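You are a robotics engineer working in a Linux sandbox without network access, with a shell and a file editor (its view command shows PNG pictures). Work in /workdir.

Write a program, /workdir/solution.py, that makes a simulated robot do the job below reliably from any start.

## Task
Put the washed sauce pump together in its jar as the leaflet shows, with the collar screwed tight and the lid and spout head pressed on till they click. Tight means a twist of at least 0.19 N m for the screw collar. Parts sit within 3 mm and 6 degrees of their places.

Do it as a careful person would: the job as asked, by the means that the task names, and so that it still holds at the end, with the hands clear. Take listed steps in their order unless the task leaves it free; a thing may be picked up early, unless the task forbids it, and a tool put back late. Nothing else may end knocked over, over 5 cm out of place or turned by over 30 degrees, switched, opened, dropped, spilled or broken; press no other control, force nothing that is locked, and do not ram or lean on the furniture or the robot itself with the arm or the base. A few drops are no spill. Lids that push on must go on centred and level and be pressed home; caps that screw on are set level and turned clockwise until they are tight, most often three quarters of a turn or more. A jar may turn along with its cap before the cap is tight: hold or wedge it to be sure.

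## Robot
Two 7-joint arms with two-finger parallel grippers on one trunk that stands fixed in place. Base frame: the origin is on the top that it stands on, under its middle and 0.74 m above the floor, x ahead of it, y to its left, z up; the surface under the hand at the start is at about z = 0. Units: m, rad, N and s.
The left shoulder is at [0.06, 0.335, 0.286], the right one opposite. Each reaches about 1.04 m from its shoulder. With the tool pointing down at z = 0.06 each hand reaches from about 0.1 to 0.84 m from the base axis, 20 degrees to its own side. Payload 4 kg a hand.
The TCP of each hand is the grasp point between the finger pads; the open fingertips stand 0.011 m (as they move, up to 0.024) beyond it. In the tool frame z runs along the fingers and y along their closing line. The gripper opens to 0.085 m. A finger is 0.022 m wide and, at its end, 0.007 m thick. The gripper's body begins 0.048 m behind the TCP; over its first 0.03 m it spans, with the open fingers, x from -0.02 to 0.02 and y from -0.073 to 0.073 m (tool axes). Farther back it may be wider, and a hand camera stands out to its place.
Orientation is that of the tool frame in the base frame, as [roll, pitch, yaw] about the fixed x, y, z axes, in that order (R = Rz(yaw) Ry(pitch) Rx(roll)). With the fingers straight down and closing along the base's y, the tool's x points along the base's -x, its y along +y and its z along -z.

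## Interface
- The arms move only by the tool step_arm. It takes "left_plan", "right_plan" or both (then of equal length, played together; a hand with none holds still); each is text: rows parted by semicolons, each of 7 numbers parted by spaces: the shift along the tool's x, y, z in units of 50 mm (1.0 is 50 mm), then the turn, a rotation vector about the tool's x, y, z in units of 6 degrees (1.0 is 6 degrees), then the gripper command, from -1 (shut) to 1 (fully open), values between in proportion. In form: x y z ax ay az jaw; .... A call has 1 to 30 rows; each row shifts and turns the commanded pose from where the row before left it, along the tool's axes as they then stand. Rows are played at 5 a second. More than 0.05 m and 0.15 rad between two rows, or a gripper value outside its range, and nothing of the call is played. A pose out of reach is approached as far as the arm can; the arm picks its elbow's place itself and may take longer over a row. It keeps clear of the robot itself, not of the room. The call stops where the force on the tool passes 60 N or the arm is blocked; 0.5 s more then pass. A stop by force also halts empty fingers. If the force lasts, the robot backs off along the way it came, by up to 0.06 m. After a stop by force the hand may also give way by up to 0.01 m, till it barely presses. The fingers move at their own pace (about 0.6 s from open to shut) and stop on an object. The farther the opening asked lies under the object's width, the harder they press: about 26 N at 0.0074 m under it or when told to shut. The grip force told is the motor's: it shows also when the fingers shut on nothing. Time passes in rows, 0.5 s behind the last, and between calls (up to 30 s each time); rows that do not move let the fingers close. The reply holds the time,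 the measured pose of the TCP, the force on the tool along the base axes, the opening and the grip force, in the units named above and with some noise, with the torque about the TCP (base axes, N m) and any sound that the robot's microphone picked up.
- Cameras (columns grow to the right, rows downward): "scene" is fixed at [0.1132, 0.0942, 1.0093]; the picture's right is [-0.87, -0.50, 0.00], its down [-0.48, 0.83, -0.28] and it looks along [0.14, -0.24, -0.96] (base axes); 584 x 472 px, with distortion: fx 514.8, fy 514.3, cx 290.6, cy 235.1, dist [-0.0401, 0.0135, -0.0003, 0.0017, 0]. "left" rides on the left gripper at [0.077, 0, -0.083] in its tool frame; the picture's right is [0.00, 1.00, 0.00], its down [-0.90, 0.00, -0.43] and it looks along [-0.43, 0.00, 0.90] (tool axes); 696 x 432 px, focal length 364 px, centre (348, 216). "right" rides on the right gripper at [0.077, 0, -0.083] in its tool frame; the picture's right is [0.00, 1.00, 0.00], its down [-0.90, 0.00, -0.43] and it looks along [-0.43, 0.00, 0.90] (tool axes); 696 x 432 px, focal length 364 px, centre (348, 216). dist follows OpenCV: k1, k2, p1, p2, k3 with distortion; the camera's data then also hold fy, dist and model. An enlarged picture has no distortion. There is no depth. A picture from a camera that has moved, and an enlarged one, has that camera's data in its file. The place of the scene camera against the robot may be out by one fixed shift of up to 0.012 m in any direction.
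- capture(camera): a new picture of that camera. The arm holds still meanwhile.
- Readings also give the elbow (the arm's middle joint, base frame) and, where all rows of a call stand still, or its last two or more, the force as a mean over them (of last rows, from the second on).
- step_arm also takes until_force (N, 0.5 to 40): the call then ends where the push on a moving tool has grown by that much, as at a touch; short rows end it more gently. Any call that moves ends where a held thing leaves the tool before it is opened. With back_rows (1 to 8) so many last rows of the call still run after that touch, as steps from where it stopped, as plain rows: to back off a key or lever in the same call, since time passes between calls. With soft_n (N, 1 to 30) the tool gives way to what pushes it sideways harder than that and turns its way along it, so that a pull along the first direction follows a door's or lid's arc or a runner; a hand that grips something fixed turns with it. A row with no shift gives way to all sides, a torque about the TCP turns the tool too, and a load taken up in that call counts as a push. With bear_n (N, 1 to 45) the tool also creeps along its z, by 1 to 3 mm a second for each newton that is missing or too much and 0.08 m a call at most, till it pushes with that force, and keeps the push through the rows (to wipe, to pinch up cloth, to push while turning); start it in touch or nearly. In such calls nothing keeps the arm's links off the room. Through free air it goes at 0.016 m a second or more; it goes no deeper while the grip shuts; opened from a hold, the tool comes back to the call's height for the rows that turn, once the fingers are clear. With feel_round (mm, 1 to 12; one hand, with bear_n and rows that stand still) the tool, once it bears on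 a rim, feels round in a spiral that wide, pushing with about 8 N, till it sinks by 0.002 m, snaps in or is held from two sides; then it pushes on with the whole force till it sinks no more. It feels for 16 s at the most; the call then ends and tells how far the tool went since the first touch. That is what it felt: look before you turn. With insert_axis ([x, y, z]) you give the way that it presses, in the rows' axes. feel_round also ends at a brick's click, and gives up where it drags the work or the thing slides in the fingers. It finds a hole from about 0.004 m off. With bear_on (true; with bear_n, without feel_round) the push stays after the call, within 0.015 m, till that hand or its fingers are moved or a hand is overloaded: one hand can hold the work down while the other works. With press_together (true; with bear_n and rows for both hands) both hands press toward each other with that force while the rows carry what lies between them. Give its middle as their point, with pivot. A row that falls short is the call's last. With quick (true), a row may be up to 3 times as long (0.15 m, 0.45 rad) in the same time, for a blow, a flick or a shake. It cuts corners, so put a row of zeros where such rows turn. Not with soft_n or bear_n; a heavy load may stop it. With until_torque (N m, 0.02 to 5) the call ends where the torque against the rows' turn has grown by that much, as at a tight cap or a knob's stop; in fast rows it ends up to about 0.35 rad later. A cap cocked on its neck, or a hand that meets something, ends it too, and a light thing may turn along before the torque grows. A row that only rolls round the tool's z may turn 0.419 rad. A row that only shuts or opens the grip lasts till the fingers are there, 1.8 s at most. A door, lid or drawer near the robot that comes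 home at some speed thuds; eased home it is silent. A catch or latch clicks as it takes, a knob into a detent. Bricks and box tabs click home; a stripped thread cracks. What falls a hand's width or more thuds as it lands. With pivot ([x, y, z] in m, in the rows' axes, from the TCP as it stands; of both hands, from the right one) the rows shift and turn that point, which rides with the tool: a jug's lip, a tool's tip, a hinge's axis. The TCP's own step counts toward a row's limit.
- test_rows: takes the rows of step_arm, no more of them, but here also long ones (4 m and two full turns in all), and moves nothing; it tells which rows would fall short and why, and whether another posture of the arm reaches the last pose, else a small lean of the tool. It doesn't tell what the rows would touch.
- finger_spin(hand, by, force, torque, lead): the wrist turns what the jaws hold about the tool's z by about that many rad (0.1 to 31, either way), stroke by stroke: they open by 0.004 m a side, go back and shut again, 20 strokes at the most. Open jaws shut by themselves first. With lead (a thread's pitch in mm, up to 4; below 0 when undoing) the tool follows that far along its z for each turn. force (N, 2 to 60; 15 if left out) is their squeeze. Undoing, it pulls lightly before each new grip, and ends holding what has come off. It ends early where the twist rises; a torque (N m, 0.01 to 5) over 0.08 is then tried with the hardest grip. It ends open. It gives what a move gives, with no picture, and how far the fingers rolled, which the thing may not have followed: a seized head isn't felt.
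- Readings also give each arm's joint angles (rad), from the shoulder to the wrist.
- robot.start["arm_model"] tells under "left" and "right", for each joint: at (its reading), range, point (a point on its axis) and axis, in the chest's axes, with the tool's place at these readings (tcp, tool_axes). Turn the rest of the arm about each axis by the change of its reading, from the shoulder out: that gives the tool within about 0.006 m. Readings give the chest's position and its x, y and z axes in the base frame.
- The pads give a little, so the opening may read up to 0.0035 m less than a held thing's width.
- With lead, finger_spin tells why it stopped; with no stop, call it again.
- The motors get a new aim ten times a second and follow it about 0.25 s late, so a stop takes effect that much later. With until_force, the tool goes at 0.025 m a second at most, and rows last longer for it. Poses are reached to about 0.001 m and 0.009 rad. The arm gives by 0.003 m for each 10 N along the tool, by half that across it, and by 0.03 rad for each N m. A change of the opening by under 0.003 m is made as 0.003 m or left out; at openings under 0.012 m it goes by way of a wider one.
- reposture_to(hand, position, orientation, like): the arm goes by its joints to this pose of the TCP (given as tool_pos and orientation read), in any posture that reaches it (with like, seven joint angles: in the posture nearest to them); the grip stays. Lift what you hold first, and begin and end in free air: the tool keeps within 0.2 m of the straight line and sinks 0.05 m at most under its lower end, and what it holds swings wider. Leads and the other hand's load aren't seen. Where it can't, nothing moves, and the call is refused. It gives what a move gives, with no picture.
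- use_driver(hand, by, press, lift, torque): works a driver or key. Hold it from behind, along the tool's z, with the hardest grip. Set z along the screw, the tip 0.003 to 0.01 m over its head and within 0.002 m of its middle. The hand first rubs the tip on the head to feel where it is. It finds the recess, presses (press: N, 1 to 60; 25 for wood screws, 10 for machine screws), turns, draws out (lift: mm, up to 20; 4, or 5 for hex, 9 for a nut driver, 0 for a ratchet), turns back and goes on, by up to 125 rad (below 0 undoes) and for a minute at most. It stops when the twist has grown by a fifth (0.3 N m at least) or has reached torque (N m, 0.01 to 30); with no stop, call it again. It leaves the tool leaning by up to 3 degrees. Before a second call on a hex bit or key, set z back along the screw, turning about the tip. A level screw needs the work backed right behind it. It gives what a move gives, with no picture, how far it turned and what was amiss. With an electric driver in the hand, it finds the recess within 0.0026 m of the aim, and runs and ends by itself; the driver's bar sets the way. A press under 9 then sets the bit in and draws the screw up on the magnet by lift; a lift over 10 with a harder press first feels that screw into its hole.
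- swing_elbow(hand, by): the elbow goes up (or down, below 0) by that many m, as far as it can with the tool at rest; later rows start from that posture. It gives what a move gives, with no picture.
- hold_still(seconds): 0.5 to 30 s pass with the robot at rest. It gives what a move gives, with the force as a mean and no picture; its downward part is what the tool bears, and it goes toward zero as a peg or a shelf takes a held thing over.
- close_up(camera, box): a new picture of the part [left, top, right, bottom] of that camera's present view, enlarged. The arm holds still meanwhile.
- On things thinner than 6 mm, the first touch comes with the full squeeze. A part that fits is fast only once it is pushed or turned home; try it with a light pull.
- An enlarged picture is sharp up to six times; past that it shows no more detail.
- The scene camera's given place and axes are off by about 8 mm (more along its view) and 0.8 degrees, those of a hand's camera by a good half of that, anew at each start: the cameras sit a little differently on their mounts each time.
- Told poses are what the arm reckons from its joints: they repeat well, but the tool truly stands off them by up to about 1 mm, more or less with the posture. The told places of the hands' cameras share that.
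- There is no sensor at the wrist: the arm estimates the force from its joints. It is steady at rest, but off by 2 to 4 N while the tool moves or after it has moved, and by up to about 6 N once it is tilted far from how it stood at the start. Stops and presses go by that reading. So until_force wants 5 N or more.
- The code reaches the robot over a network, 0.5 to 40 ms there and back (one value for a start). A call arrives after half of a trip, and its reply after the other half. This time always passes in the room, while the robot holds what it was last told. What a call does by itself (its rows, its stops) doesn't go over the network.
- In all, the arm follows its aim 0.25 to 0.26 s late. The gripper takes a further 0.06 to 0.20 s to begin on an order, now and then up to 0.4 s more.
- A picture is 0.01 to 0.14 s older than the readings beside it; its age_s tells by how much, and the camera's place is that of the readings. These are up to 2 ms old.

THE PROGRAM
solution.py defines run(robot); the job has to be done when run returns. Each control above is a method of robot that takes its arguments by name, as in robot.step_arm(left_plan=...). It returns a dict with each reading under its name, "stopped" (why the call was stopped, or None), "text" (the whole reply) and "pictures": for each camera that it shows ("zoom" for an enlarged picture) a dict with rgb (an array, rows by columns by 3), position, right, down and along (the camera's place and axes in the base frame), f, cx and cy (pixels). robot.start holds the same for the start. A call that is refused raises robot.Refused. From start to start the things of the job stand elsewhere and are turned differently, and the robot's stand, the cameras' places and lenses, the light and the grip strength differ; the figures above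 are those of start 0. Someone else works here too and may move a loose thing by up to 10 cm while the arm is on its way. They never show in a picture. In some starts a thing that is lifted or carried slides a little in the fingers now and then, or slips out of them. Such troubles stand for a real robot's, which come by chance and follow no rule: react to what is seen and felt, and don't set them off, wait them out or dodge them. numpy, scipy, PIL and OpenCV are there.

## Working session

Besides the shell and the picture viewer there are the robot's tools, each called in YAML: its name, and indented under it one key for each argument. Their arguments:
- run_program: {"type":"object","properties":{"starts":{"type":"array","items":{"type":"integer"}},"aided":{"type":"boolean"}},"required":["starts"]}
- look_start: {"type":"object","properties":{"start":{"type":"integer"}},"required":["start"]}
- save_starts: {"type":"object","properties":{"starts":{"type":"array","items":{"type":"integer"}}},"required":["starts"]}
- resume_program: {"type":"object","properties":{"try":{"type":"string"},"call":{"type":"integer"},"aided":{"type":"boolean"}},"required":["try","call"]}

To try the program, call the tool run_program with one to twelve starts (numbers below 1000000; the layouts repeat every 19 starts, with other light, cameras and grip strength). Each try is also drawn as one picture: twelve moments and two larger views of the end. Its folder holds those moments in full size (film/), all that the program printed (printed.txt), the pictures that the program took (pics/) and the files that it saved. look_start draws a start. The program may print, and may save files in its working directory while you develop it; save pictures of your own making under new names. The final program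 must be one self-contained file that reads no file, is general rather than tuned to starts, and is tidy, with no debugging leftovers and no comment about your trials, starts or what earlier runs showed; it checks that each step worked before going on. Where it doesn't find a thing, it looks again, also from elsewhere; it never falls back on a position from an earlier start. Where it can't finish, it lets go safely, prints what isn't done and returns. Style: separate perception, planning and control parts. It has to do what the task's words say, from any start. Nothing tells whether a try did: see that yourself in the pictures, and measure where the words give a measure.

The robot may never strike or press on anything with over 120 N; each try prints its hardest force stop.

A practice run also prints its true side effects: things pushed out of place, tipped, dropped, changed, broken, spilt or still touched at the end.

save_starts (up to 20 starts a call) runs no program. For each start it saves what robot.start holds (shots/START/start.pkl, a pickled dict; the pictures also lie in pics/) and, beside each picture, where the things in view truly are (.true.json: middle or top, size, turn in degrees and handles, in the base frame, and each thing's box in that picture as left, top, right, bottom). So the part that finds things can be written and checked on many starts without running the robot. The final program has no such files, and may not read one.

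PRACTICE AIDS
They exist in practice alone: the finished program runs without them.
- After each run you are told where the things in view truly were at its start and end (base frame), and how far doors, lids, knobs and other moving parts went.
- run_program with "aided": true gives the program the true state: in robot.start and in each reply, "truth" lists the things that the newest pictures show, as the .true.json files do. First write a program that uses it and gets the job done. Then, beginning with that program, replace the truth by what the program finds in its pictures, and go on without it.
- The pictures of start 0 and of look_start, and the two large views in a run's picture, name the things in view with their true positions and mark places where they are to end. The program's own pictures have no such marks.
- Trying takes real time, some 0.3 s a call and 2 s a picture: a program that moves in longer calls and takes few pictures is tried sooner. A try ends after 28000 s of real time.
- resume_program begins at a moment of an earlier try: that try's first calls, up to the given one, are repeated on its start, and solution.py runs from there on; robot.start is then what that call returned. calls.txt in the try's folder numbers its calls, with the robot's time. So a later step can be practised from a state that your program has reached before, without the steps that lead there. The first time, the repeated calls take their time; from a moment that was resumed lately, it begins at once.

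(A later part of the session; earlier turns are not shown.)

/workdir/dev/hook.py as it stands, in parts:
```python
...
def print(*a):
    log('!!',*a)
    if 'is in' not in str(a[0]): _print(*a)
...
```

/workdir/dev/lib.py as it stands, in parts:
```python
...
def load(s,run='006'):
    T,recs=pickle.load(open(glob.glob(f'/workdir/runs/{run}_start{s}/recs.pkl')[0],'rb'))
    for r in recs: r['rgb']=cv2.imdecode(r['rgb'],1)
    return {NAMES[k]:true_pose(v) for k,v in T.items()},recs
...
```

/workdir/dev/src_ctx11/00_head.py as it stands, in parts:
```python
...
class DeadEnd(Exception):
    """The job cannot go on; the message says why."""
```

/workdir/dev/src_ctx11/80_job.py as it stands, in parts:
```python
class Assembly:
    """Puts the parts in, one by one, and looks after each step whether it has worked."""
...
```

run_program:
  starts: [148,149,150,151,152,153,154,155]

```text
start 148: the program ran to its end; ended at 1090 s after 530 calls; force stops 0; side effects: none; picture: runs/054_start148/film.png
truly, at the start (base frame, m): sauce jar middle [0.289, 0.047, 0.05], turned -177.0 degrees; pump barrel middle [0.339, -0.096, 0.061], turned -116.0 degrees; valve ball middle [0.272, -0.285, 0.009], turned 126.0 degrees; pump spring middle [0.394, -0.301, 0.029], turned -119.0 degrees; pump plunger middle [0.396, -0.247, 0.048], turned 54.0 degrees; guide bush middle [0.422, -0.123, 0.009], turned -12.0 degrees; portion ring middle [0.227, -0.174, 0.008], turned -168.0 degrees; jar lid middle [0.42, 0.35, 0.017], turned 84.0 degrees; screw collar middle [0.233, 0.261, 0.018], turned -3.0 degrees; spout head middle [0.445, 0.067, 0.016], turned 30.0 degrees; leaflet middle [0.619, 0.054, 0.133], turned -87.0 degrees; ball rest middle [0.259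, -0.085, 0.01], turned -90.0 degrees
truly, at the end (base frame, m): sauce jar middle [0.289, 0.047, 0.05], turned -177.0 degrees; pump plunger middle [0.29, 0.047, 0.146], turned 85.0 degrees; portion ring middle [0.29, 0.047, 0.158], turned -138.0 degrees; jar lid middle [0.289, 0.047, 0.109], turned 3.0 degrees; screw collar middle [0.289, 0.047, 0.132], turned -26.0 degrees; spout head middle [0.288, 0.083, 0.196], turned -177.0 degrees
The lid is in.
The barrel is in.
The ball is in.
The spring is in.
The plunger is in.
The bush is in.
The collar is in.
The ring is in.
The spout is in.

start 149: the program ran to its end; ended at 1105 s after 552 calls; force stops 0; side effects: none; picture: runs/054_start149/film.png
truly, at the start (base frame, m): sauce jar middle [0.412, 0.029, 0.05], turned -36.0 degrees; pump barrel middle [0.141, 0.025, 0.061], turned -170.0 degrees; valve ball middle [0.452, -0.24, 0.009], turned -102.0 degrees; pump spring middle [0.262, 0.007, 0.029], turned 86.0 degrees; pump plunger middle [0.195, -0.13, 0.048], turned 85.0 degrees; portion ring middle [0.437, -0.308, 0.008], turned 47.0 degrees; jar lid middle [0.431, 0.393, 0.017], turned 3.0 degrees; screw collar middle [0.296, 0.236, 0.018], turned 107.0 degrees; spout head middle [0.193, 0.17, 0.016], turned -44.0 degrees; leaflet middle [0.649, -0.039, 0.133], turned -93.0 degrees; ball rest middle [0.309, -0.135, 0.01], turned -90.0 degrees
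truly, at the end (base frame, m): sauce jar middle [0.412, 0.029, 0.05], turned -36.0 degrees; pump plunger middle [0.412, 0.029, 0.147], turned 112.0 degrees; portion ring middle [0.413, 0.029, 0.16], turned 76.0 degrees; jar lid middle [0.412, 0.029, 0.11], turned -36.0 degrees; screw collar middle [0.412, 0.029, 0.133], turned 79.0 degrees; spout head middle [0.392, -0.001, 0.197], turned -35.0 degrees
The lid is in.
The barrel is in.
The ball is in.
The spring is in.
The plunger is in.
The bush is in.
The collar is in.
The ring is in.
The spout is in.

start 150: the program ran to its end; ended at 1079 s after 532 calls; force stops 0; side effects: none; picture: runs/054_start150/film.png
truly, at the start (base frame, m): sauce jar middle [0.363, 0.127, 0.05], turned -156.0 degrees; pump barrel middle [0.497, -0.033, 0.061], turned 18.0 degrees; valve ball middle [0.232, 0.195, 0.009], turned -68.0 degrees; pump spring middle [0.35, -0.355, 0.029], turned 26.0 degrees; pump plunger middle [0.386, -0.014, 0.048], turned 35.0 degrees; guide bush middle [0.193, -0.067, 0.009], turned -179.0 degrees; portion ring middle [0.51, 0.08, 0.008], turned 55.0 degrees; jar lid middle [0.465, 0.345, 0.017], turned 170.0 degrees; screw collar middle [0.519, 0.195, 0.018], turned -59.0 degrees; spout head middle [0.202, 0.36, 0.016], turned -56.0 degrees; ball rest middle [0.309, -0.085, 0.01], turned -90.0 degrees; leaflet middle [0.68, 0.04, 0.133], turned -91.0 degrees
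truly, at the end (base frame, m): sauce jar middle [0.363, 0.127, 0.05], turned -156.0 degrees; portion ring middle [0.363, 0.127, 0.158], turned 54.0 degrees; jar lid middle [0.363, 0.127, 0.109], turned 114.0 degrees; screw collar middle [0.363, 0.127, 0.132], turned -56.0 degrees; spout head middle [0.348, 0.16, 0.195], turned -156.0 degrees
The lid is in.
The barrel is in.
The ball is in.
The spring is in.
The plunger is in.
The bush is in.
The collar is in.
The ring is in.
The spout is in.

start 151: the program ran to its end; ended at 1240 s after 618 calls; force stops 0; side effects: none; picture: runs/054_start151/film.png
truly, at the start (base frame, m): sauce jar middle [0.194, -0.018, 0.05], turned 175.0 degrees; pump barrel middle [0.331, -0.27, 0.061], turned -170.0 degrees; valve ball middle [0.352, -0.45, 0.009], turned -37.0 degrees; pump spring middle [0.408, -0.294, 0.029], turned 11.0 degrees; pump plunger middle [0.289, -0.176, 0.048], turned 52.0 degrees; guide bush middle [0.148, -0.275, 0.009], turned -27.0 degrees; portion ring middle [0.266, -0.3, 0.008], turned 130.0 degrees; jar lid middle [0.401, -0.091, 0.017], turned -175.0 degrees; screw collar middle [0.25, 0.176, 0.018], turned -154.0 degrees; spout head middle [0.382, 0.057, 0.016], turned 47.0 degrees; leaflet middle [0.592, -0.079, 0.133], turned -89.0 degrees
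truly, at the end (base frame, m): sauce jar middle [0.196, -0.016, 0.05], turned 173.0 degrees; pump plunger middle [0.196, -0.016, 0.146], turned 80.0 degrees; portion ring middle [0.197, -0.016, 0.158], turned 159.0 degrees; jar lid middle [0.196, -0.016, 0.109], turned -97.0 degrees; screw collar middle [0.196, -0.016, 0.132], turned -155.0 degrees; spout head middle [0.2, 0.019, 0.196], turned 174.0 degrees; ball rest middle [0.259, -0.235, 0.01], turned -90.0 degrees
lid: stopped in row 4 (right hand): the held thing left the tool; the commanded pose is now the measured one
lid: stopped in row 9 (right hand): the held thing left the tool; the commanded pose is now the measured one
The lid is in.
The barrel is in.
The ball is in.
The spring is in.
The plunger is in.
The bush is in.
The collar is in.
The ring is in.
The spout is in.

start 152: the program ran to its end; ended at 1145 s after 564 calls; force stops 0; side effects: none; picture: runs/054_start152/film.png
truly, at the start (base frame, m): sauce jar middle [0.41, -0.096, 0.05], turned -88.0 degrees; pump barrel middle [0.349, -0.364, 0.061], turned -33.0 degrees; valve ball middle [0.395, 0.048, 0.009], turned 100.0 degrees; pump spring middle [0.468, -0.237, 0.029], turned -12.0 degrees; pump plunger middle [0.18, -0.252, 0.048], turned 142.0 degrees; guide bush middle [0.191, -0.399, 0.009], turned 133.0 degrees; portion ring middle [0.222, -0.081, 0.008], turned -18.0 degrees; jar lid middle [0.241, 0.066, 0.017], turned -13.0 degrees; screw collar middle [0.415, 0.256, 0.018], turned -153.0 degrees; spout head middle [0.417, 0.107, 0.016], turned -77.0 degrees; leaflet middle [0.677, -0.12, 0.133], turned -88.0 degrees; ball rest middle [0.309, -0.235, 0.01], turned -90.0 degrees
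truly, at the end (base frame, m): sauce jar middle [0.41, -0.096, 0.05], turned -88.0 degrees; pump plunger middle [0.41, -0.097, 0.146], turned 141.0 degrees; portion ring middle [0.41, -0.097, 0.158], turned -48.0 degrees; jar lid middle [0.41, -0.096, 0.109], turned 2.0 degrees; screw collar middle [0.41, -0.096, 0.132], turned -179.0 degrees; spout head middle [0.374, -0.098, 0.196], turned -89.0 degrees; ball rest middle [0.309, -0.235, 0.01], turned -90.0 degrees
The lid is in.
The barrel is in.
The ball is in.
The spring is in.
The plunger is in.
The bush is in.
The collar is in.
The ring is in.
The spout is in.

start 153: the program ran to its end; ended at 1284 s after 638 calls; force stops 0; side effects: none; picture: runs/054_start153/film.png
truly, at the start (base frame, m): sauce jar middle [0.277, 0.047, 0.05], turned 79.0 degrees; pump barrel middle [0.333, -0.242, 0.061], turned -131.0 degrees; valve ball middle [0.544, -0.025, 0.009], turned -121.0 degrees; pump spring middle [0.45, -0.048, 0.029], turned -51.0 degrees; pump plunger middle [0.504, -0.132, 0.048], turned 45.0 degrees; guide bush middle [0.434, -0.153, 0.009], turned 100.0 degrees; portion ring middle [0.342, -0.367, 0.008], turned 117.0 degrees; jar lid middle [0.306, 0.237, 0.017], turned 160.0 degrees; screw collar middle [0.477, 0.02, 0.018], turned 110.0 degrees; spout head middle [0.482, 0.333, 0.016], turned -177.0 degrees; leaflet middle [0.675, 0.035, 0.133], turned -89.0 degrees; ball rest middle [0.309, -0.135, 0.01], turned -90.0 degrees
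truly, at the end (base frame, m): sauce jar middle [0.277, 0.047, 0.05], turned 79.0 degrees; portion ring middle [0.277, 0.046, 0.158], turned 179.0 degrees; jar lid middle [0.277, 0.047, 0.109], turned 170.0 degrees; screw collar middle [0.277, 0.047, 0.132], turned 88.0 degrees; spout head middle [0.312, 0.04, 0.196], turned 80.0 degrees
The lid is in.
barrel: stopped in row 12 (right hand): the held thing left the tool; the commanded pose is now the measured one
The barrel is in.
The ball is in.
The spring is in.
plunger: stopped in row 7 (right hand): the held thing left the tool; the commanded pose is now the measured one
The plunger is in.
The bush is in.
The collar is in.
The ring is in.
The spout is in.

start 154: the program ran to its end; ended at 1081 s after 532 calls; force stops 0; side effects: none; picture: runs/054_start154/film.png
truly, at the start (base frame, m): sauce jar middle [0.368, 0.01, 0.05], turned 173.0 degrees; pump barrel middle [0.377, 0.154, 0.061], turned -26.0 degrees; valve ball middle [0.414, -0.35, 0.009], turned 172.0 degrees; pump spring middle [0.186, -0.039, 0.029], turned 101.0 degrees; pump plunger middle [0.516, -0.112, 0.048], turned 108.0 degrees; guide bush middle [0.381, -0.146, 0.009], turned 136.0 degrees; portion ring middle [0.331, -0.381, 0.008], turned 178.0 degrees; jar lid middle [0.188, 0.2, 0.017], turned -117.0 degrees; screw collar middle [0.361, 0.281, 0.018], turned -105.0 degrees; spout head middle [0.296, 0.43, 0.016], turned 149.0 degrees; leaflet middle [0.67, 0.066, 0.133], turned -94.0 degrees; ball rest middle [0.309, -0.135, 0.01], turned -90.0 degrees
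truly, at the end (base frame, m): sauce jar middle [0.368, 0.01, 0.05], turned 172.0 degrees; portion ring middle [0.368, 0.01, 0.158], turned -122.0 degrees; jar lid middle [0.368, 0.01, 0.109], turned -97.0 degrees; screw collar middle [0.368, 0.01, 0.132], turned -135.0 degrees; spout head middle [0.372, 0.046, 0.196], turned 172.0 degrees
The lid is in.
The barrel is in.
The ball is in.
The spring is in.
The plunger is in.
The bush is in.
The collar is in.
The ring is in.
The spout is in.

start 155: the program ran to its end; ended at 1286 s after 634 calls; force stops 0; side effects: none; picture: runs/054_start155/film.png
truly, at the start (base frame, m): sauce jar middle [0.268, -0.021, 0.05], turned -94.0 degrees; pump barrel middle [0.412, -0.33, 0.061], turned -94.0 degrees; valve ball middle [0.44, 0.031, 0.009], turned -136.0 degrees; pump spring middle [0.185, -0.278, 0.029], turned -121.0 degrees; pump plunger middle [0.432, -0.416, 0.048], turned 85.0 degrees; guide bush middle [0.428, -0.104, 0.009], turned 67.0 degrees; portion ring middle [0.385, -0.222, 0.008], turned -120.0 degrees; jar lid middle [0.241, 0.162, 0.017], turned -106.0 degrees; screw collar middle [0.377, 0.326, 0.018], turned 143.0 degrees; spout head middle [0.422, 0.141, 0.016], turned -100.0 degrees; leaflet middle [0.609, -0.105, 0.133], turned -89.0 degrees; ball rest middle [0.259, -0.185, 0.01], turned -90.0 degrees
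truly, at the end (base frame, m): sauce jar middle [0.268, -0.021, 0.05], turned -94.0 degrees; portion ring middle [0.269, -0.021, 0.158], turned -90.0 degrees; jar lid middle [0.268, -0.021, 0.109], turned -93.0 degrees; screw collar middle [0.268, -0.021, 0.132], turned 88.0 degrees; spout head middle [0.233, -0.019, 0.196], turned -93.0 degrees
The lid is in.
The barrel is in.
The ball is in.
The spring is in.
plunger: stopped in row 26 (right hand): the held thing left the tool; the commanded pose is now the measured one
plunger: stopped in row 6 (left hand): the held thing left the tool; the commanded pose is now the measured one
The plunger is in.
The bush is in.
The collar is in.
The ring is in.
The spout is in.
```

run_program:
  starts: [156,157,158,159,160,161,162,163]

```text
start 156: the program ran to its end; ended at 1125 s after 490 calls; force stops 0; side effects: none; picture: runs/055_start156/film.png
truly, at the start (base frame, m): sauce jar middle [0.362, 0.089, 0.05], turned 86.0 degrees; pump barrel middle [0.417, -0.105, 0.061], turned 143.0 degrees; valve ball middle [0.291, -0.237, 0.009], turned 178.0 degrees; pump spring middle [0.542, -0.015, 0.029], turned -106.0 degrees; pump plunger middle [0.494, -0.191, 0.048], turned 116.0 degrees; guide bush middle [0.128, -0.061, 0.009], turned 56.0 degrees; portion ring middle [0.393, -0.307, 0.008], turned -178.0 degrees; jar lid middle [0.226, 0.257, 0.017], turned 179.0 degrees; screw collar middle [0.356, 0.32, 0.018], turned 156.0 degrees; spout head middle [0.473, 0.472, 0.016], turned 80.0 degrees; leaflet middle [0.673, 0.103, 0.133], turned -91.0 degrees; ball rest middle [0.309, -0.035, 0.01], turned -90.0 degrees
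truly, at the end (base frame, m): sauce jar middle [0.362, 0.089, 0.05], turned 86.0 degrees; pump barrel middle [0.361, 0.089, 0.075], turned 116.0 degrees; valve ball middle [0.362, 0.089, 0.029], turned -156.0 degrees; pump spring middle [0.542, -0.015, 0.029], turned -106.0 degrees; pump plunger middle [0.494, -0.191, 0.048], turned 116.0 degrees; guide bush middle [0.128, -0.061, 0.009], turned 56.0 degrees; portion ring middle [0.393, -0.307, 0.008], turned -178.0 degrees; jar lid middle [0.362, 0.089, 0.109], turned 176.0 degrees; screw collar middle [0.356, 0.32, 0.018], turned 156.0 degrees; spout head middle [0.473, 0.472, 0.016], turned 80.0 degrees
The lid is in.
barrel: stopped in row 13 (right hand): the held thing left the tool; the commanded pose is now the measured one
barrel: stopped in row 5 (left hand): the held thing left the tool; the commanded pose is now the measured one
The barrel is in.
The ball is in.
Stopped: the spring is nowhere to be seen. Not put in: spring, plunger, bush, collar, ring, spout.

start 157: the program ran to its end; ended at 1103 s after 544 calls; force stops 0; side effects: none; picture: runs/055_start157/film.png
truly, at the start (base frame, m): sauce jar middle [0.332, 0.124, 0.05], turned -13.0 degrees; pump barrel middle [0.331, -0.139, 0.061], turned 112.0 degrees; valve ball middle [0.45, -0.239, 0.009], turned 40.0 degrees; pump spring middle [0.425, -0.159, 0.029], turned 99.0 degrees; pump plunger middle [0.18, -0.231, 0.048], turned 165.0 degrees; guide bush middle [0.172, -0.111, 0.009], turned -38.0 degrees; portion ring middle [0.478, -0.032, 0.008], turned -111.0 degrees; jar lid middle [0.339, 0.335, 0.017], turned -101.0 degrees; screw collar middle [0.483, 0.326, 0.018], turned -43.0 degrees; spout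 head middle [0.162, 0.226, 0.016], turned -173.0 degrees; ball rest middle [0.309, -0.035, 0.01], turned -90.0 degrees; leaflet middle [0.656, 0.098, 0.133], turned -88.0 degrees
truly, at the end (base frame, m): sauce jar middle [0.332, 0.124, 0.05], turned -13.0 degrees; pump plunger middle [0.332, 0.124, 0.146], turned -166.0 degrees; portion ring middle [0.332, 0.124, 0.158], turned -111.0 degrees; jar lid middle [0.332, 0.124, 0.109], turned -104.0 degrees; screw collar middle [0.332, 0.124, 0.132], turned -67.0 degrees; spout head middle [0.324, 0.089, 0.196], turned -14.0 degrees
The lid is in.
The barrel is in.
The ball is in.
The spring is in.
The plunger is in.
The bush is in.
The collar is in.
The ring is in.
The spout is in.

start 158: the program ran to its end; ended at 1200 s after 595 calls; force stops 0; side effects: none; picture: runs/055_start158/film.png
truly, at the start (base frame, m): sauce jar middle [0.221, 0.073, 0.05], turned -6.0 degrees; pump barrel middle [0.396, -0.321, 0.061], turned -28.0 degrees; valve ball middle [0.399, -0.071, 0.009], turned 8.0 degrees; pump spring middle [0.465, -0.177, 0.029], turned -58.0 degrees; pump plunger middle [0.352, -0.064, 0.048], turned -80.0 degrees; guide bush middle [0.345, -0.135, 0.009], turned -80.0 degrees; portion ring middle [0.482, -0.052, 0.008], turned 156.0 degrees; jar lid middle [0.301, 0.242, 0.017], turned 177.0 degrees; screw collar middle [0.473, 0.224, 0.018], turned -179.0 degrees; spout head middle [0.391, 0.099, 0.016], turned -38.0 degrees; ball rest middle [0.259, -0.085, 0.01], turned -90.0 degrees; leaflet middle [0.638, 0.055, 0.133], turned -90.0 degrees
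truly, at the end (base frame, m): sauce jar middle [0.221, 0.073, 0.05], turned -6.0 degrees; portion ring middle [0.221, 0.072, 0.158], turned 125.0 degrees; jar lid middle [0.221, 0.073, 0.109], turned 174.0 degrees; screw collar middle [0.221, 0.073, 0.132], turned 123.0 degrees; spout head middle [0.218, 0.036, 0.196], turned -6.0 degrees
lid: stopped in row 6 (left hand): the held thing left the tool; the commanded pose is now the measured one
The lid is in.
The barrel is in.
The ball is in.
The spring is in.
The plunger is in.
The bush is in.
collar: it is no longer where it was seen
The collar is in.
The ring is in.
The spout is in.

start 159: the program ran to its end; ended at 1124 s after 564 calls; force stops 0; side effects: none; picture: runs/055_start159/film.png
truly, at the start (base frame, m): sauce jar middle [0.299, -0.049, 0.05], turned -101.0 degrees; pump barrel middle [0.434, -0.183, 0.061], turned 80.0 degrees; valve ball middle [0.229, -0.302, 0.009], turned -110.0 degrees; pump spring middle [0.152, 0.062, 0.029], turned -114.0 degrees; pump plunger middle [0.157, -0.131, 0.048], turned -173.0 degrees; guide bush middle [0.325, -0.334, 0.009], turned -25.0 degrees; portion ring middle [0.407, -0.298, 0.008], turned 130.0 degrees; jar lid middle [0.24, 0.162, 0.017], turned 176.0 degrees; screw collar middle [0.449, -0.03, 0.018], turned -127.0 degrees; spout head middle [0.397, 0.23, 0.016], turned 118.0 degrees; leaflet middle [0.628, 0.006, 0.133], turned -91.0 degrees
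truly, at the end (base frame, m): sauce jar middle [0.299, -0.049, 0.05], turned -101.0 degrees; portion ring middle [0.299, -0.049, 0.158], turned 161.0 degrees; jar lid middle [0.299, -0.049, 0.109], turned 170.0 degrees; screw collar middle [0.299, -0.049, 0.132], turned -127.0 degrees; spout head middle [0.264, -0.043, 0.195], turned -99.0 degrees
The lid is in.
The barrel is in.
The ball is in.
The spring is in.
The plunger is in.
The bush is in.
The collar is in.
The ring is in.
The spout is in.

start 160: the program ran to its end; ended at 1077 s after 542 calls; force stops 0; side effects: none; picture: runs/055_start160/film.png
truly, at the start (base frame, m): sauce jar middle [0.282, -0.002, 0.05], turned 83.0 degrees; pump barrel middle [0.436, -0.042, 0.061], turned -120.0 degrees; valve ball middle [0.289, -0.427, 0.009], turned 63.0 degrees; pump spring middle [0.295, -0.272, 0.029], turned 148.0 degrees; pump plunger middle [0.422, -0.211, 0.048], turned -95.0 degrees; guide bush middle [0.348, -0.326, 0.009], turned -176.0 degrees; portion ring middle [0.264, -0.407, 0.008], turned 144.0 degrees; jar lid middle [0.226, 0.219, 0.017], turned -126.0 degrees; screw collar middle [0.195, 0.371, 0.018], turned 125.0 degrees; spout head middle [0.433, 0.358, 0.016], turned 68.0 degrees; leaflet middle [0.682, -0.039, 0.133], turned -89.0 degrees; ball rest middle [0.309, -0.135, 0.01], turned -90.0 degrees
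truly, at the end (base frame, m): sauce jar middle [0.282, -0.002, 0.05], turned 83.0 degrees; portion ring middle [0.283, -0.001, 0.158], turned -125.0 degrees; jar lid middle [0.282, -0.001, 0.109], turned -97.0 degrees; screw collar middle [0.282, -0.001, 0.132], turned 99.0 degrees; spout head middle [0.318, -0.006, 0.196], turned 82.0 degrees
The lid is in.
The barrel is in.
The ball is in.
The spring is in.
The plunger is in.
The bush is in.
The collar is in.
The ring is in.
The spout is in.

start 161: the program ran to its end; ended at 1089 s after 557 calls; force stops 0; side effects: none; picture: runs/055_start161/film.png
truly, at the start (base frame, m): sauce jar middle [0.385, 0.001, 0.05], turned 169.0 degrees; pump barrel middle [0.353, -0.241, 0.061], turned 26.0 degrees; valve ball middle [0.331, -0.374, 0.009], turned 11.0 degrees; pump spring middle [0.211, 0.016, 0.029], turned 122.0 degrees; pump plunger middle [0.092, -0.217, 0.048], turned -110.0 degrees; guide bush middle [0.251, -0.333, 0.009], turned -127.0 degrees; portion ring middle [0.142, 0.007, 0.008], turned -94.0 degrees; jar lid middle [0.189, 0.147, 0.017], turned 14.0 degrees; screw collar middle [0.387, 0.265, 0.018], turned 0.0 degrees; spout head middle [0.485, 0.375, 0.016], turned -119.0 degrees; leaflet middle [0.622, 0.04, 0.133], turned -88.0 degrees; ball rest middle [0.259, -0.135, 0.01], turned -90.0 degrees
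truly, at the end (base frame, m): sauce jar middle [0.385, 0.0, 0.05], turned 169.0 degrees; portion ring middle [0.386, 0.001, 0.158], turned -65.0 degrees; jar lid middle [0.385, 0.0, 0.109], turned -10.0 degrees; screw collar middle [0.385, 0.0, 0.132], turned -27.0 degrees; spout head middle [0.392, 0.036, 0.196], turned 170.0 degrees
The lid is in.
The barrel is in.
The ball is in.
The spring is in.
The plunger is in.
The bush is in.
The collar is in.
The ring is in.
The spout is in.

start 162: the program ran to its end; ended at 1135 s after 557 calls; force stops 0; side effects: none; picture: runs/055_start162/film.png
truly, at the start (base frame, m): sauce jar middle [0.243, -0.022, 0.05], turned 73.0 degrees; pump barrel middle [0.169, -0.374, 0.061], turned 64.0 degrees; valve ball middle [0.376, -0.434, 0.009], turned -53.0 degrees; pump spring middle [0.444, -0.336, 0.029], turned -146.0 degrees; pump plunger middle [0.383, -0.151, 0.048], turned 95.0 degrees; guide bush middle [0.274, -0.261, 0.009], turned 124.0 degrees; portion ring middle [0.319, -0.182, 0.008], turned -81.0 degrees; jar lid middle [0.127, 0.172, 0.017], turned 110.0 degrees; screw collar middle [0.214, 0.315, 0.018], turned -163.0 degrees; spout head middle [0.392, 0.115, 0.016], turned 83.0 degrees; leaflet middle [0.592, -0.021, 0.133], turned -84.0 degrees; ball rest middle [0.259, -0.185, 0.01], turned -90.0 degrees
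truly, at the end (base frame, m): sauce jar middle [0.243, -0.022, 0.05], turned 73.0 degrees; pump plunger middle [0.243, -0.023, 0.146], turned 126.0 degrees; portion ring middle [0.243, -0.023, 0.158], turned -49.0 degrees; jar lid middle [0.243, -0.022, 0.109], turned 73.0 degrees; screw collar middle [0.243, -0.022, 0.132], turned 141.0 degrees; spout head middle [0.277, -0.033, 0.196], turned 73.0 degrees
The lid is in.
The barrel is in.
The ball is in.
The spring is in.
The plunger is in.
The bush is in.
The collar is in.
The ring is in.
spout: it is no longer where it was seen
The spout is in.

start 163: the program ran to its end; ended at 1500 s after 689 calls; force stops 0; side effects: none; picture: runs/055_start163/film.png
truly, at the start (base frame, m): sauce jar middle [0.205, 0.094, 0.05], turned 9.0 degrees; pump barrel middle [0.326, -0.196, 0.061], turned -163.0 degrees; valve ball middle [0.425, -0.14, 0.009], turned -142.0 degrees; pump spring middle [0.095, -0.201, 0.029], turned -164.0 degrees; pump plunger middle [0.4, -0.204, 0.048], turned -77.0 degrees; guide bush middle [0.396, -0.052, 0.009], turned -80.0 degrees; portion ring middle [0.467, 0.027, 0.008], turned 123.0 degrees; jar lid middle [0.243, 0.316, 0.017], turned 160.0 degrees; screw collar middle [0.437, 0.205, 0.018], turned 78.0 degrees; spout head middle [0.38, 0.081, 0.016], turned -33.0 degrees; leaflet middle [0.638, 0.055, 0.133], turned -90.0 degrees; ball rest middle [0.259, -0.085, 0.01], turned -90.0 degrees
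truly, at the end (base frame, m): sauce jar middle [0.205, 0.094, 0.05], turned 9.0 degrees; pump plunger middle [0.206, 0.094, 0.146], turned -129.0 degrees; portion ring middle [0.206, 0.093, 0.158], turned 92.0 degrees; jar lid middle [0.205, 0.094, 0.109], turned 99.0 degrees; screw collar middle [0.205, 0.094, 0.132], turned 47.0 degrees; spout head middle [0.211, 0.058, 0.196], turned 9.0 degrees
The lid is in.
barrel: stopped in row 7 (right hand): the held thing left the tool; the commanded pose is now the measured one
The barrel is in.
The ball is in.
The spring is in.
plunger: stopped in row 9 (right hand): the held thing left the tool; the commanded pose is now the measured one
The plunger is in.
The bush is in.
The collar is in.
The ring is in.
The spout is in.
```

```bash
cd /workdir; export OMP_NUM_THREADS=1; python3 - <<'EOF'
import glob,json,os,numpy as np
from PIL import Image, ImageDraw
d='runs/055_start156/pics'
fs=sorted(glob.glob(d+'/*.png'),key=lambda p:int(os.path.basename(p).split('_')[0]))
P=np.array([0.542,-0.015,0.029]); sel=[]
for f in fs:
    if 'scene' in f or not os.path.exists(f[:-4]+'.json'): continue
    j=json.load(open(f[:-4]+'.json')); v=P-j['position']; z=v@j['along']
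    u,w=j['cx']+j['f']*(v@j['right'])/z, j['cy']+j['f']*(v@j['down'])/z
    im=Image.open(f)
    if z>0 and 0<u<im.size[0] and 0<w<im.size[1]:
        sel.append((f,u,w,j['f'],z)); print(os.path.basename(f),round(u),round(w),round(j['f']),round(z,2),np.round(j['position'],2))
print([os.path.basename(f) for f in fs[-60:]])
zs=[s for s in sel if 'zoom' in s[0] and int(os.path.basename(s[0])[:3])>100][-12:]
W=Image.new('RGB',(4*400,3*250))
for i,s in enumerate(zs):
    im=Image.open(s[0]).convert('RGB').resize((400,250)); ImageDraw.Draw(im).text((3,3),os.path.basename(s[0]),fill='yellow'); W.paste(im,(i%4*400,i//4*250))
W.save('/tmp/z.png')
EOF
```

```text
000_left.png 188 224 364 0.42 [0.35 0.17 0.41]
000_right.png 536 245 364 0.47 [ 0.3  -0.26  0.44]
006_left.png 471 390 364 0.62 [0.33 0.52 0.46]
007_left.png 471 390 364 0.62 [0.33 0.52 0.46]
027_zoom.png 624 398 766 0.47 [0.34 0.27 0.4 ]
033_zoom.png 591 386 436 0.29 [0.35 0.17 0.25]
065_right.png 251 324 364 0.48 [0.19 0.06 0.4 ]
069_zoom.png 591 405 741 0.47 [0.33 0.26 0.4 ]
096_zoom.png 565 390 426 0.29 [0.35 0.16 0.25]
103_zoom.png 148 420 428 0.31 [0.29 0.08 0.25]
109_right.png 221 375 364 0.61 [ 0.33 -0.52  0.46]
112_right.png 195 252 364 0.5 [ 0.33 -0.28  0.46]
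115_right.png 162 102 364 0.42 [ 0.33 -0.08  0.46]
119_right.png 407 194 364 0.51 [ 0.23 -0.1   0.44]
124_left.png 473 388 364 0.62 [0.33 0.52 0.46]
127_left.png 497 270 364 0.52 [0.33 0.28 0.46]
130_left.png 526 128 364 0.43 [0.33 0.08 0.46]
134_left.png 266 191 364 0.51 [0.24 0.1  0.44]
207_right.png 501 101 364 0.37 [0.33 0.05 0.38]
240_zoom.png 153 28 1005 0.34 [ 0.58 -0.07  0.4 ]
244_right.png 327 195 364 0.45 [ 0.51 -0.3   0.38]
251_zoom.png 27 164 531 0.15 [ 0.6  -0.11  0.17]
271_right.png 485 191 364 0.44 [ 0.22 -0.02  0.38]
300_right.png 528 121 364 0.38 [0.29 0.05 0.38]
329_right.png 536 107 364 0.37 [0.29 0.04 0.38]
378_right.png 178 263 364 0.54 [ 0.29 -0.43  0.38]
414_right.png 221 374 364 0.61 [ 0.33 -0.52  0.46]
417_right.png 194 252 364 0.5 [ 0.33 -0.28  0.46]
420_right.png 164 103 364 0.42 [ 0.33 -0.08  0.46]
424_right.png 408 193 364 0.51 [ 0.23 -0.1   0.44]
428_left.png 472 387 364 0.62 [0.33 0.52 0.46]
431_left.png 497 269 364 0.52 [0.33 0.28 0.46]
434_left.png 526 127 364 0.43 [0.33 0.08 0.46]
437_left.png 267 192 364 0.51 [0.24 0.1  0.44]
441_left.png 471 388 364 0.62 [0.33 0.52 0.46]
444_left.png 496 270 364 0.52 [0.33 0.28 0.46]
447_left.png 525 128 364 0.43 [0.33 0.08 0.46]
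450_left.png 267 191 364 0.51 [0.24 0.1  0.44]
467_right.png 221 375 364 0.61 [ 0.33 -0.52  0.46]
470_right.png 195 251 364 0.5 [ 0.33 -0.28  0.46]
473_right.png 164 103 364 0.42 [ 0.33 -0.08  0.46]
476_right.png 407 193 364 0.51 [ 0.23 -0.1   0.44]
492_right.png 220 374 364 0.61 [ 0.33 -0.52  0.46]
495_right.png 194 251 364 0.5 [ 0.33 -0.28  0.46]
498_right.png 164 103 364 0.42 [ 0.33 -0.08  0.46]
501_right.png 408 193 364 0.51 [ 0.23 -0.1   0.44]
517_left.png 472 387 364 0.62 [0.33 0.52 0.46]
521_left.png 496 270 364 0.52 [0.33 0.28 0.46]
524_left.png 526 128 364 0.43 [0.33 0.08 0.46]
527_left.png 267 192 364 0.51 [0.24 0.1  0.44]
['299_zoom.png', '300_right.png', '308_zoom.png', '311_zoom.png', '325_zoom.png', '328_zoom.png', '329_right.png', '335_zoom.png', '338_zoom.png', '345_zoom.png', '346_zoom.png', '362_zoom.png', '374_zoom.png', '377_zoom.png', '378_right.png', '384_zoom.png', '387_zoom.png', '395_zoom.png', '409_zoom.png', '410_right.png', '414_right.png', '417_right.png', '420_right.png', '424_right.png', '428_left.png', '431_left.png', '434_left.png', '437_left.png', '441_left.png', '444_left.png', '447_left.png', '450_left.png', '453_left.png', '456_left.png', '459_left.png', '462_left.png', '467_right.png', '470_right.png', '473_right.png', '476_right.png', '479_right.png', '482_right.png', '485_right.png', '488_right.png', '492_right.png', '495_right.png', '498_right.png', '501_right.png', '504_right.png', '507_right.png', '510_right.png', '513_right.png', '517_left.png', '521_left.png', '524_left.png', '527_left.png', '530_left.png', '533_left.png', '536_left.png', '539_left.png']
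```

View /tmp/z.png

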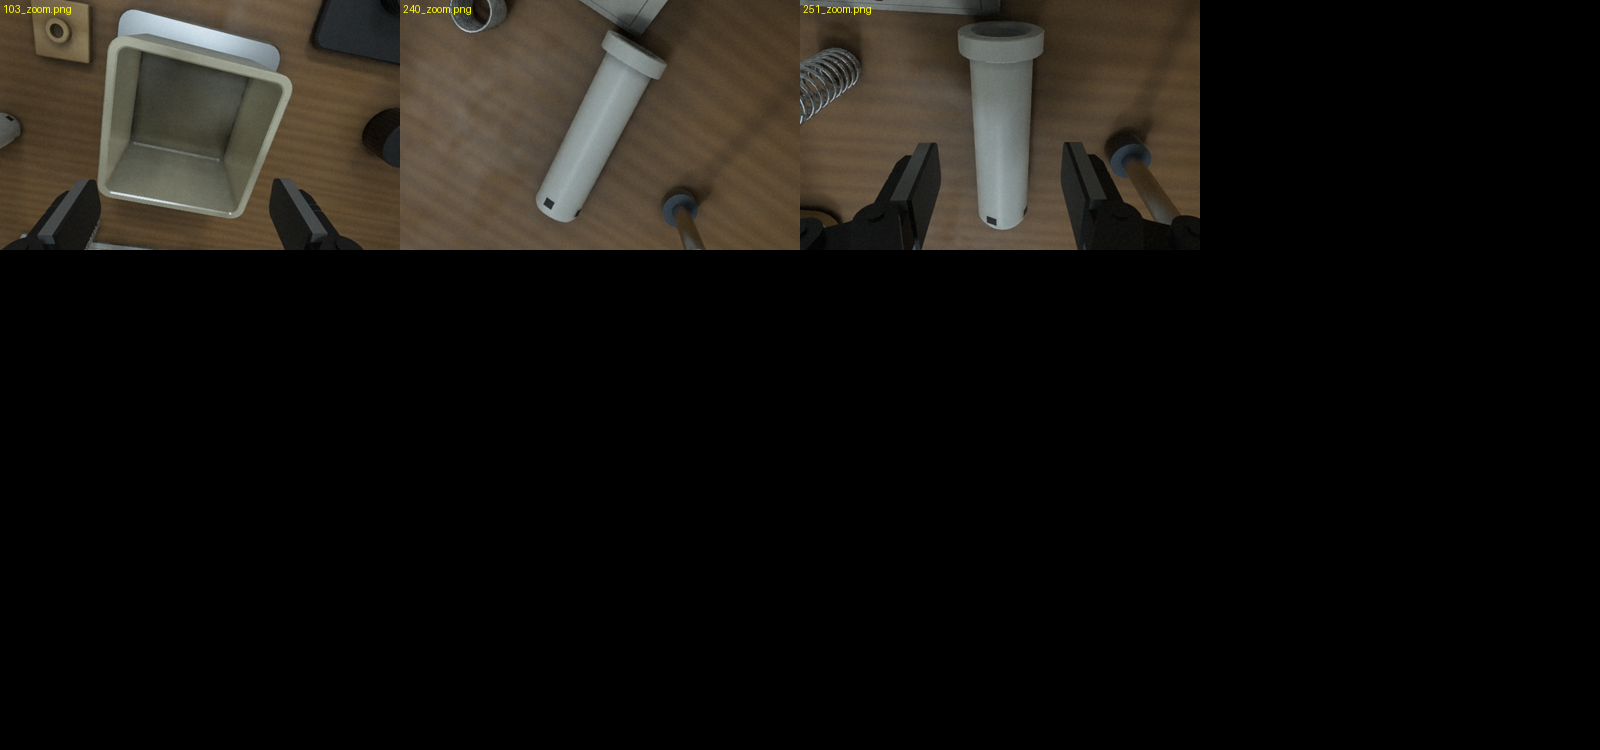

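```bash
cd /workdir; export OMP_NUM_THREADS=1; python3 - <<'EOF'
from PIL import Image, ImageDraw
d='runs/055_start156/pics/'
L=[('414_right',221,374),('417_right',194,252),('420_right',164,103),('424_right',408,193),('428_left',472,387),('431_left',497,269),('434_left',526,127),('437_left',267,192)]
W=Image.new('RGB',(1392,432+2*0+348*2),'black')
W.paste(Image.open(d+'420_right.png'),(0,0)); W.paste(Image.open(d+'424_right.png'),(696,0))
for i,(n,u,v) in enumerate(L):
    im=Image.open(d+n+'.png').convert('RGB').crop((u-43,v-43,u+43,v+43)).resize((344,344),Image.LANCZOS); ImageDraw.Draw(im).text((3,3),n,fill='yellow'); W.paste(im,(i%4*348,432+i//4*348))
W.save('/tmp/z.png')
EOF
grep -h "F scan spring" runs/0[345]*/log.txt | grep "views 8" | awk '$8+0<6 && $8+0>-6 && $9+0<6 && $9+0>-6 && $7=="err" {print $6}' | sort | uniq -c | awk '{printf "%s×%s ",$2,$1}'; echo; grep -m2 "F scan spring" runs/052_start80/log.txt; sed -n 72,110p src/30_edges.py
```

```text
0.24×1 0.25×5 0.26×2 0.28×4 0.29×2 0.30×4 0.31×1 0.32×4 0.33×8 0.34×5 0.35×3 0.36×4 0.37×7 0.39×2 0.45×2 
   F scan spring views 8 0.28 err 4.0 -1.3 0.0 tilt 0.0/0 ; 0.09 err -484.8 -415.6 0.0 tilt 0.0/0 cpu 5.7
    def corrected(self, correction):
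        """The same view from a camera that sits a little differently on its mount."""
        view = copy(self)
        view.pose = self.pose @ correction
        return view

    def cleared(self, height):
        """The same view with no edges or colours left where its screens hide a level top."""
        columns, rows = np.meshgrid(*(np.arange(2, size, 4) for size in self.size))
        hidden = self.hidden(self.on_plane(np.column_stack([columns.ravel(), rows.ravel()]), height + MM))
        hidden = cv2.dilate(hidden.reshape(rows.shape).astype(np.uint8), np.ones((3, 3), np.uint8))
        view = self.behind([])
        view.picture = Picture(self.picture.rgb, self.picture.table_tint,
                               cv2.resize(hidden, self.size, interpolation=cv2.INTER_NEAREST) == 0)
        return view

    def pixels(self, local):
        return local[..., :2] / np.maximum(local[..., 2:], 1e-3) * self.focal + self.centre

    def project(self, points):
        return self.pixels(transform(inverse(self.pose), points))

    def project_shifted(self, points, shifts):
        """The pixels of the points, one row for each shift."""
        local = transform(inverse(self.pose), points).astype(np.float32)
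        moves = (shifts @ self.pose[:3, :3]).astype(np.float32)
        scale = self.focal / np.maximum(local[:, 2] + moves[:, 2:], 1e-3)
        return cv2.merge([(local[:, i] + moves[:, i, None]) * scale + float(self.centre[i]) for i in (0, 1)])

    def on_plane(self, pixels, height):
        """Where the rays through these pixels meet a level plane."""
        slopes = (pixels - self.centre) / self.focal
        rays = np.column_stack([slopes, np.ones(len(slopes))]) @ self.pose[:3, :3].T
        return self.eye + rays * (height - self.eye[2]) / np.minimum(rays[:, 2:], -1e-3)

    def pixel_size(self, point):
        return np.linalg.norm(point - self.eye) / self.focal

    def covers(self, points):
```

View /tmp/z.png

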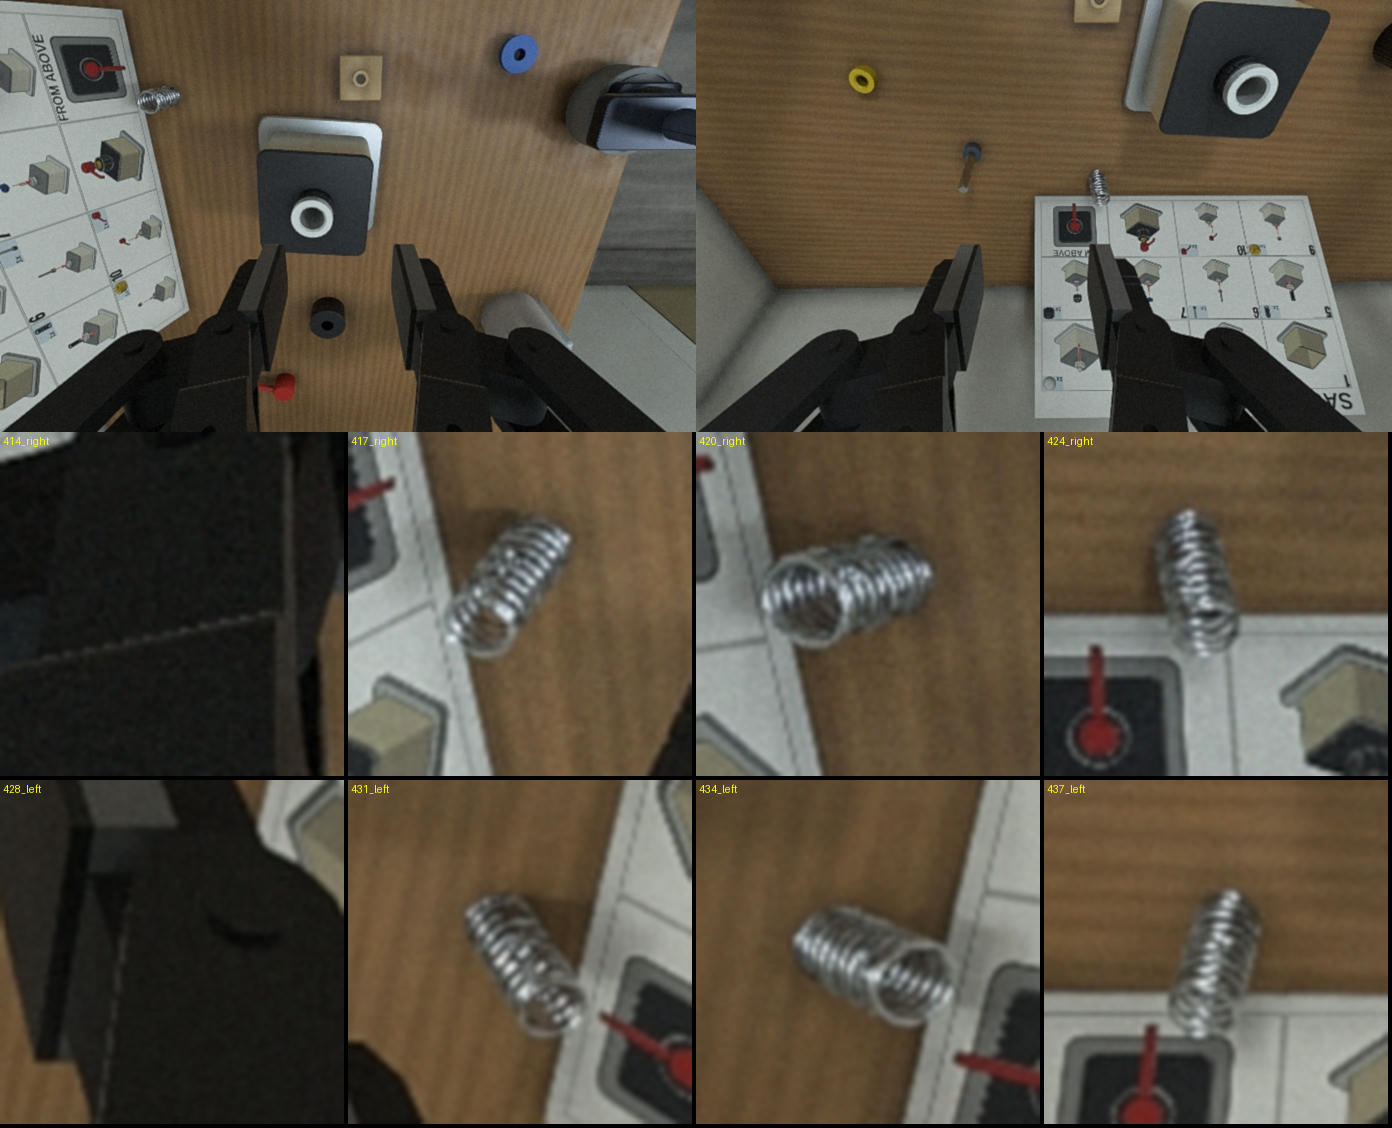

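```bash
cd /workdir; cat > dev/surveyonly.py <<'EOF'
def _none(self,part): raise DeadEnd('survey only')
Assembly.install=_none
EOF
python3 dev/build.py dev/spy.py dev/hook.py dev/surveyonly.py; sed -n 110,135p src/30_edges.py; sed -n 213,250p src/30_edges.py
```

```text
2182 lines
    def covers(self, points):
        pixels = self.project(points)
        return np.all((pixels > 3) & (pixels < self.size - 4), axis=-1)

    def hidden(self, points):
        return hidden_from(self.eye, points, self.screens)

    def shows(self, points):
        return self.covers(points) & ~self.hidden(points)


def visible_edges(shape, pose, view, spacing):
    """The shape's edges that nothing hides: points in its own frame and normals in the picture."""
    points, tangents = shape.edges(transform(inverse(pose), view.eye), spacing)
    seen = ~view.hidden(transform(pose, points))
    points, tangents = points[seen], tangents[seen]
    along = unit(view.project(transform(pose, points + 1e-4 * tangents)) - view.project(transform(pose, points)))
    return points, along[:, ::-1] * [1, -1]


@dataclass
class Matches:
    """Edge points of a shape and the edges of a picture that lie next to them."""
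    view: View
    points: np.ndarray
    normals: np.ndarray
def edge_scores(thing, pose, view, shifts, blur):
    """For each shifted copy of the pose, a rough score of its edges that forgives errors of blur metres."""
    points, normals = visible_edges(thing.shape, pose, view, max(2.5 * MM, blur))
    if len(points) < 8:
        return np.zeros(len(shifts))
    level = round(np.log(blur / view.pixel_size(thing.middle(pose))) / np.log(1.3))
    directions = view.picture.directions(1.3 ** max(level, 0))
    doubled = np.stack([normals[:, 0] ** 2 - normals[:, 1] ** 2, 2 * normals[:, 0] * normals[:, 1]], axis=1)
    found = (sample(directions, view.project_shifted(transform(pose, points), batch)).reshape(len(batch), -1)
             for batch in np.array_split(shifts, len(shifts) // 800 + 1))
    return np.concatenate([rows @ doubled.ravel().astype(np.float32) for rows in found]) / len(points)


def search(thing, pose, views, shifts, blur):
    scores = np.mean([edge_scores(thing, pose, view, shifts, blur) for view in views], axis=0)
    return Fit(shifted(pose, shifts[np.argmax(scores)]), float(scores.max()))


def best_of(fits):
    return max(fits, key=lambda fit: fit.support)


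def lattice(reach, step, directions=(AHEAD, LEFT)):
    """Shifts along the directions, as far as reach either way."""
    run = np.arange(-np.ceil(reach / step), np.ceil(reach / step) + 1) * step
    return np.array(list(product(run, repeat=len(directions)))) @ np.array(directions)


def turns_of(thing, pose, step, reach=np.pi):
    """The pose and its turns about the vertical that differ by step metres at the thing's rim."""
    period = 2 * np.pi if abs(pose[2, 2]) < 0.99 else thing.period
    rim = np.linalg.norm((transform(pose, thing.shape.surface) - thing.middle(pose))[:, :2], axis=1).max()
    reach = min(reach, period / 2)
    count = int(np.ceil(reach * rim / step))
    angles = np.linspace(-reach, reach, 2 * count + 1)[int(0 < period == 2 * reach):]
    return [turned(pose, angle, thing.middle(pose)) for angle in angles]
```

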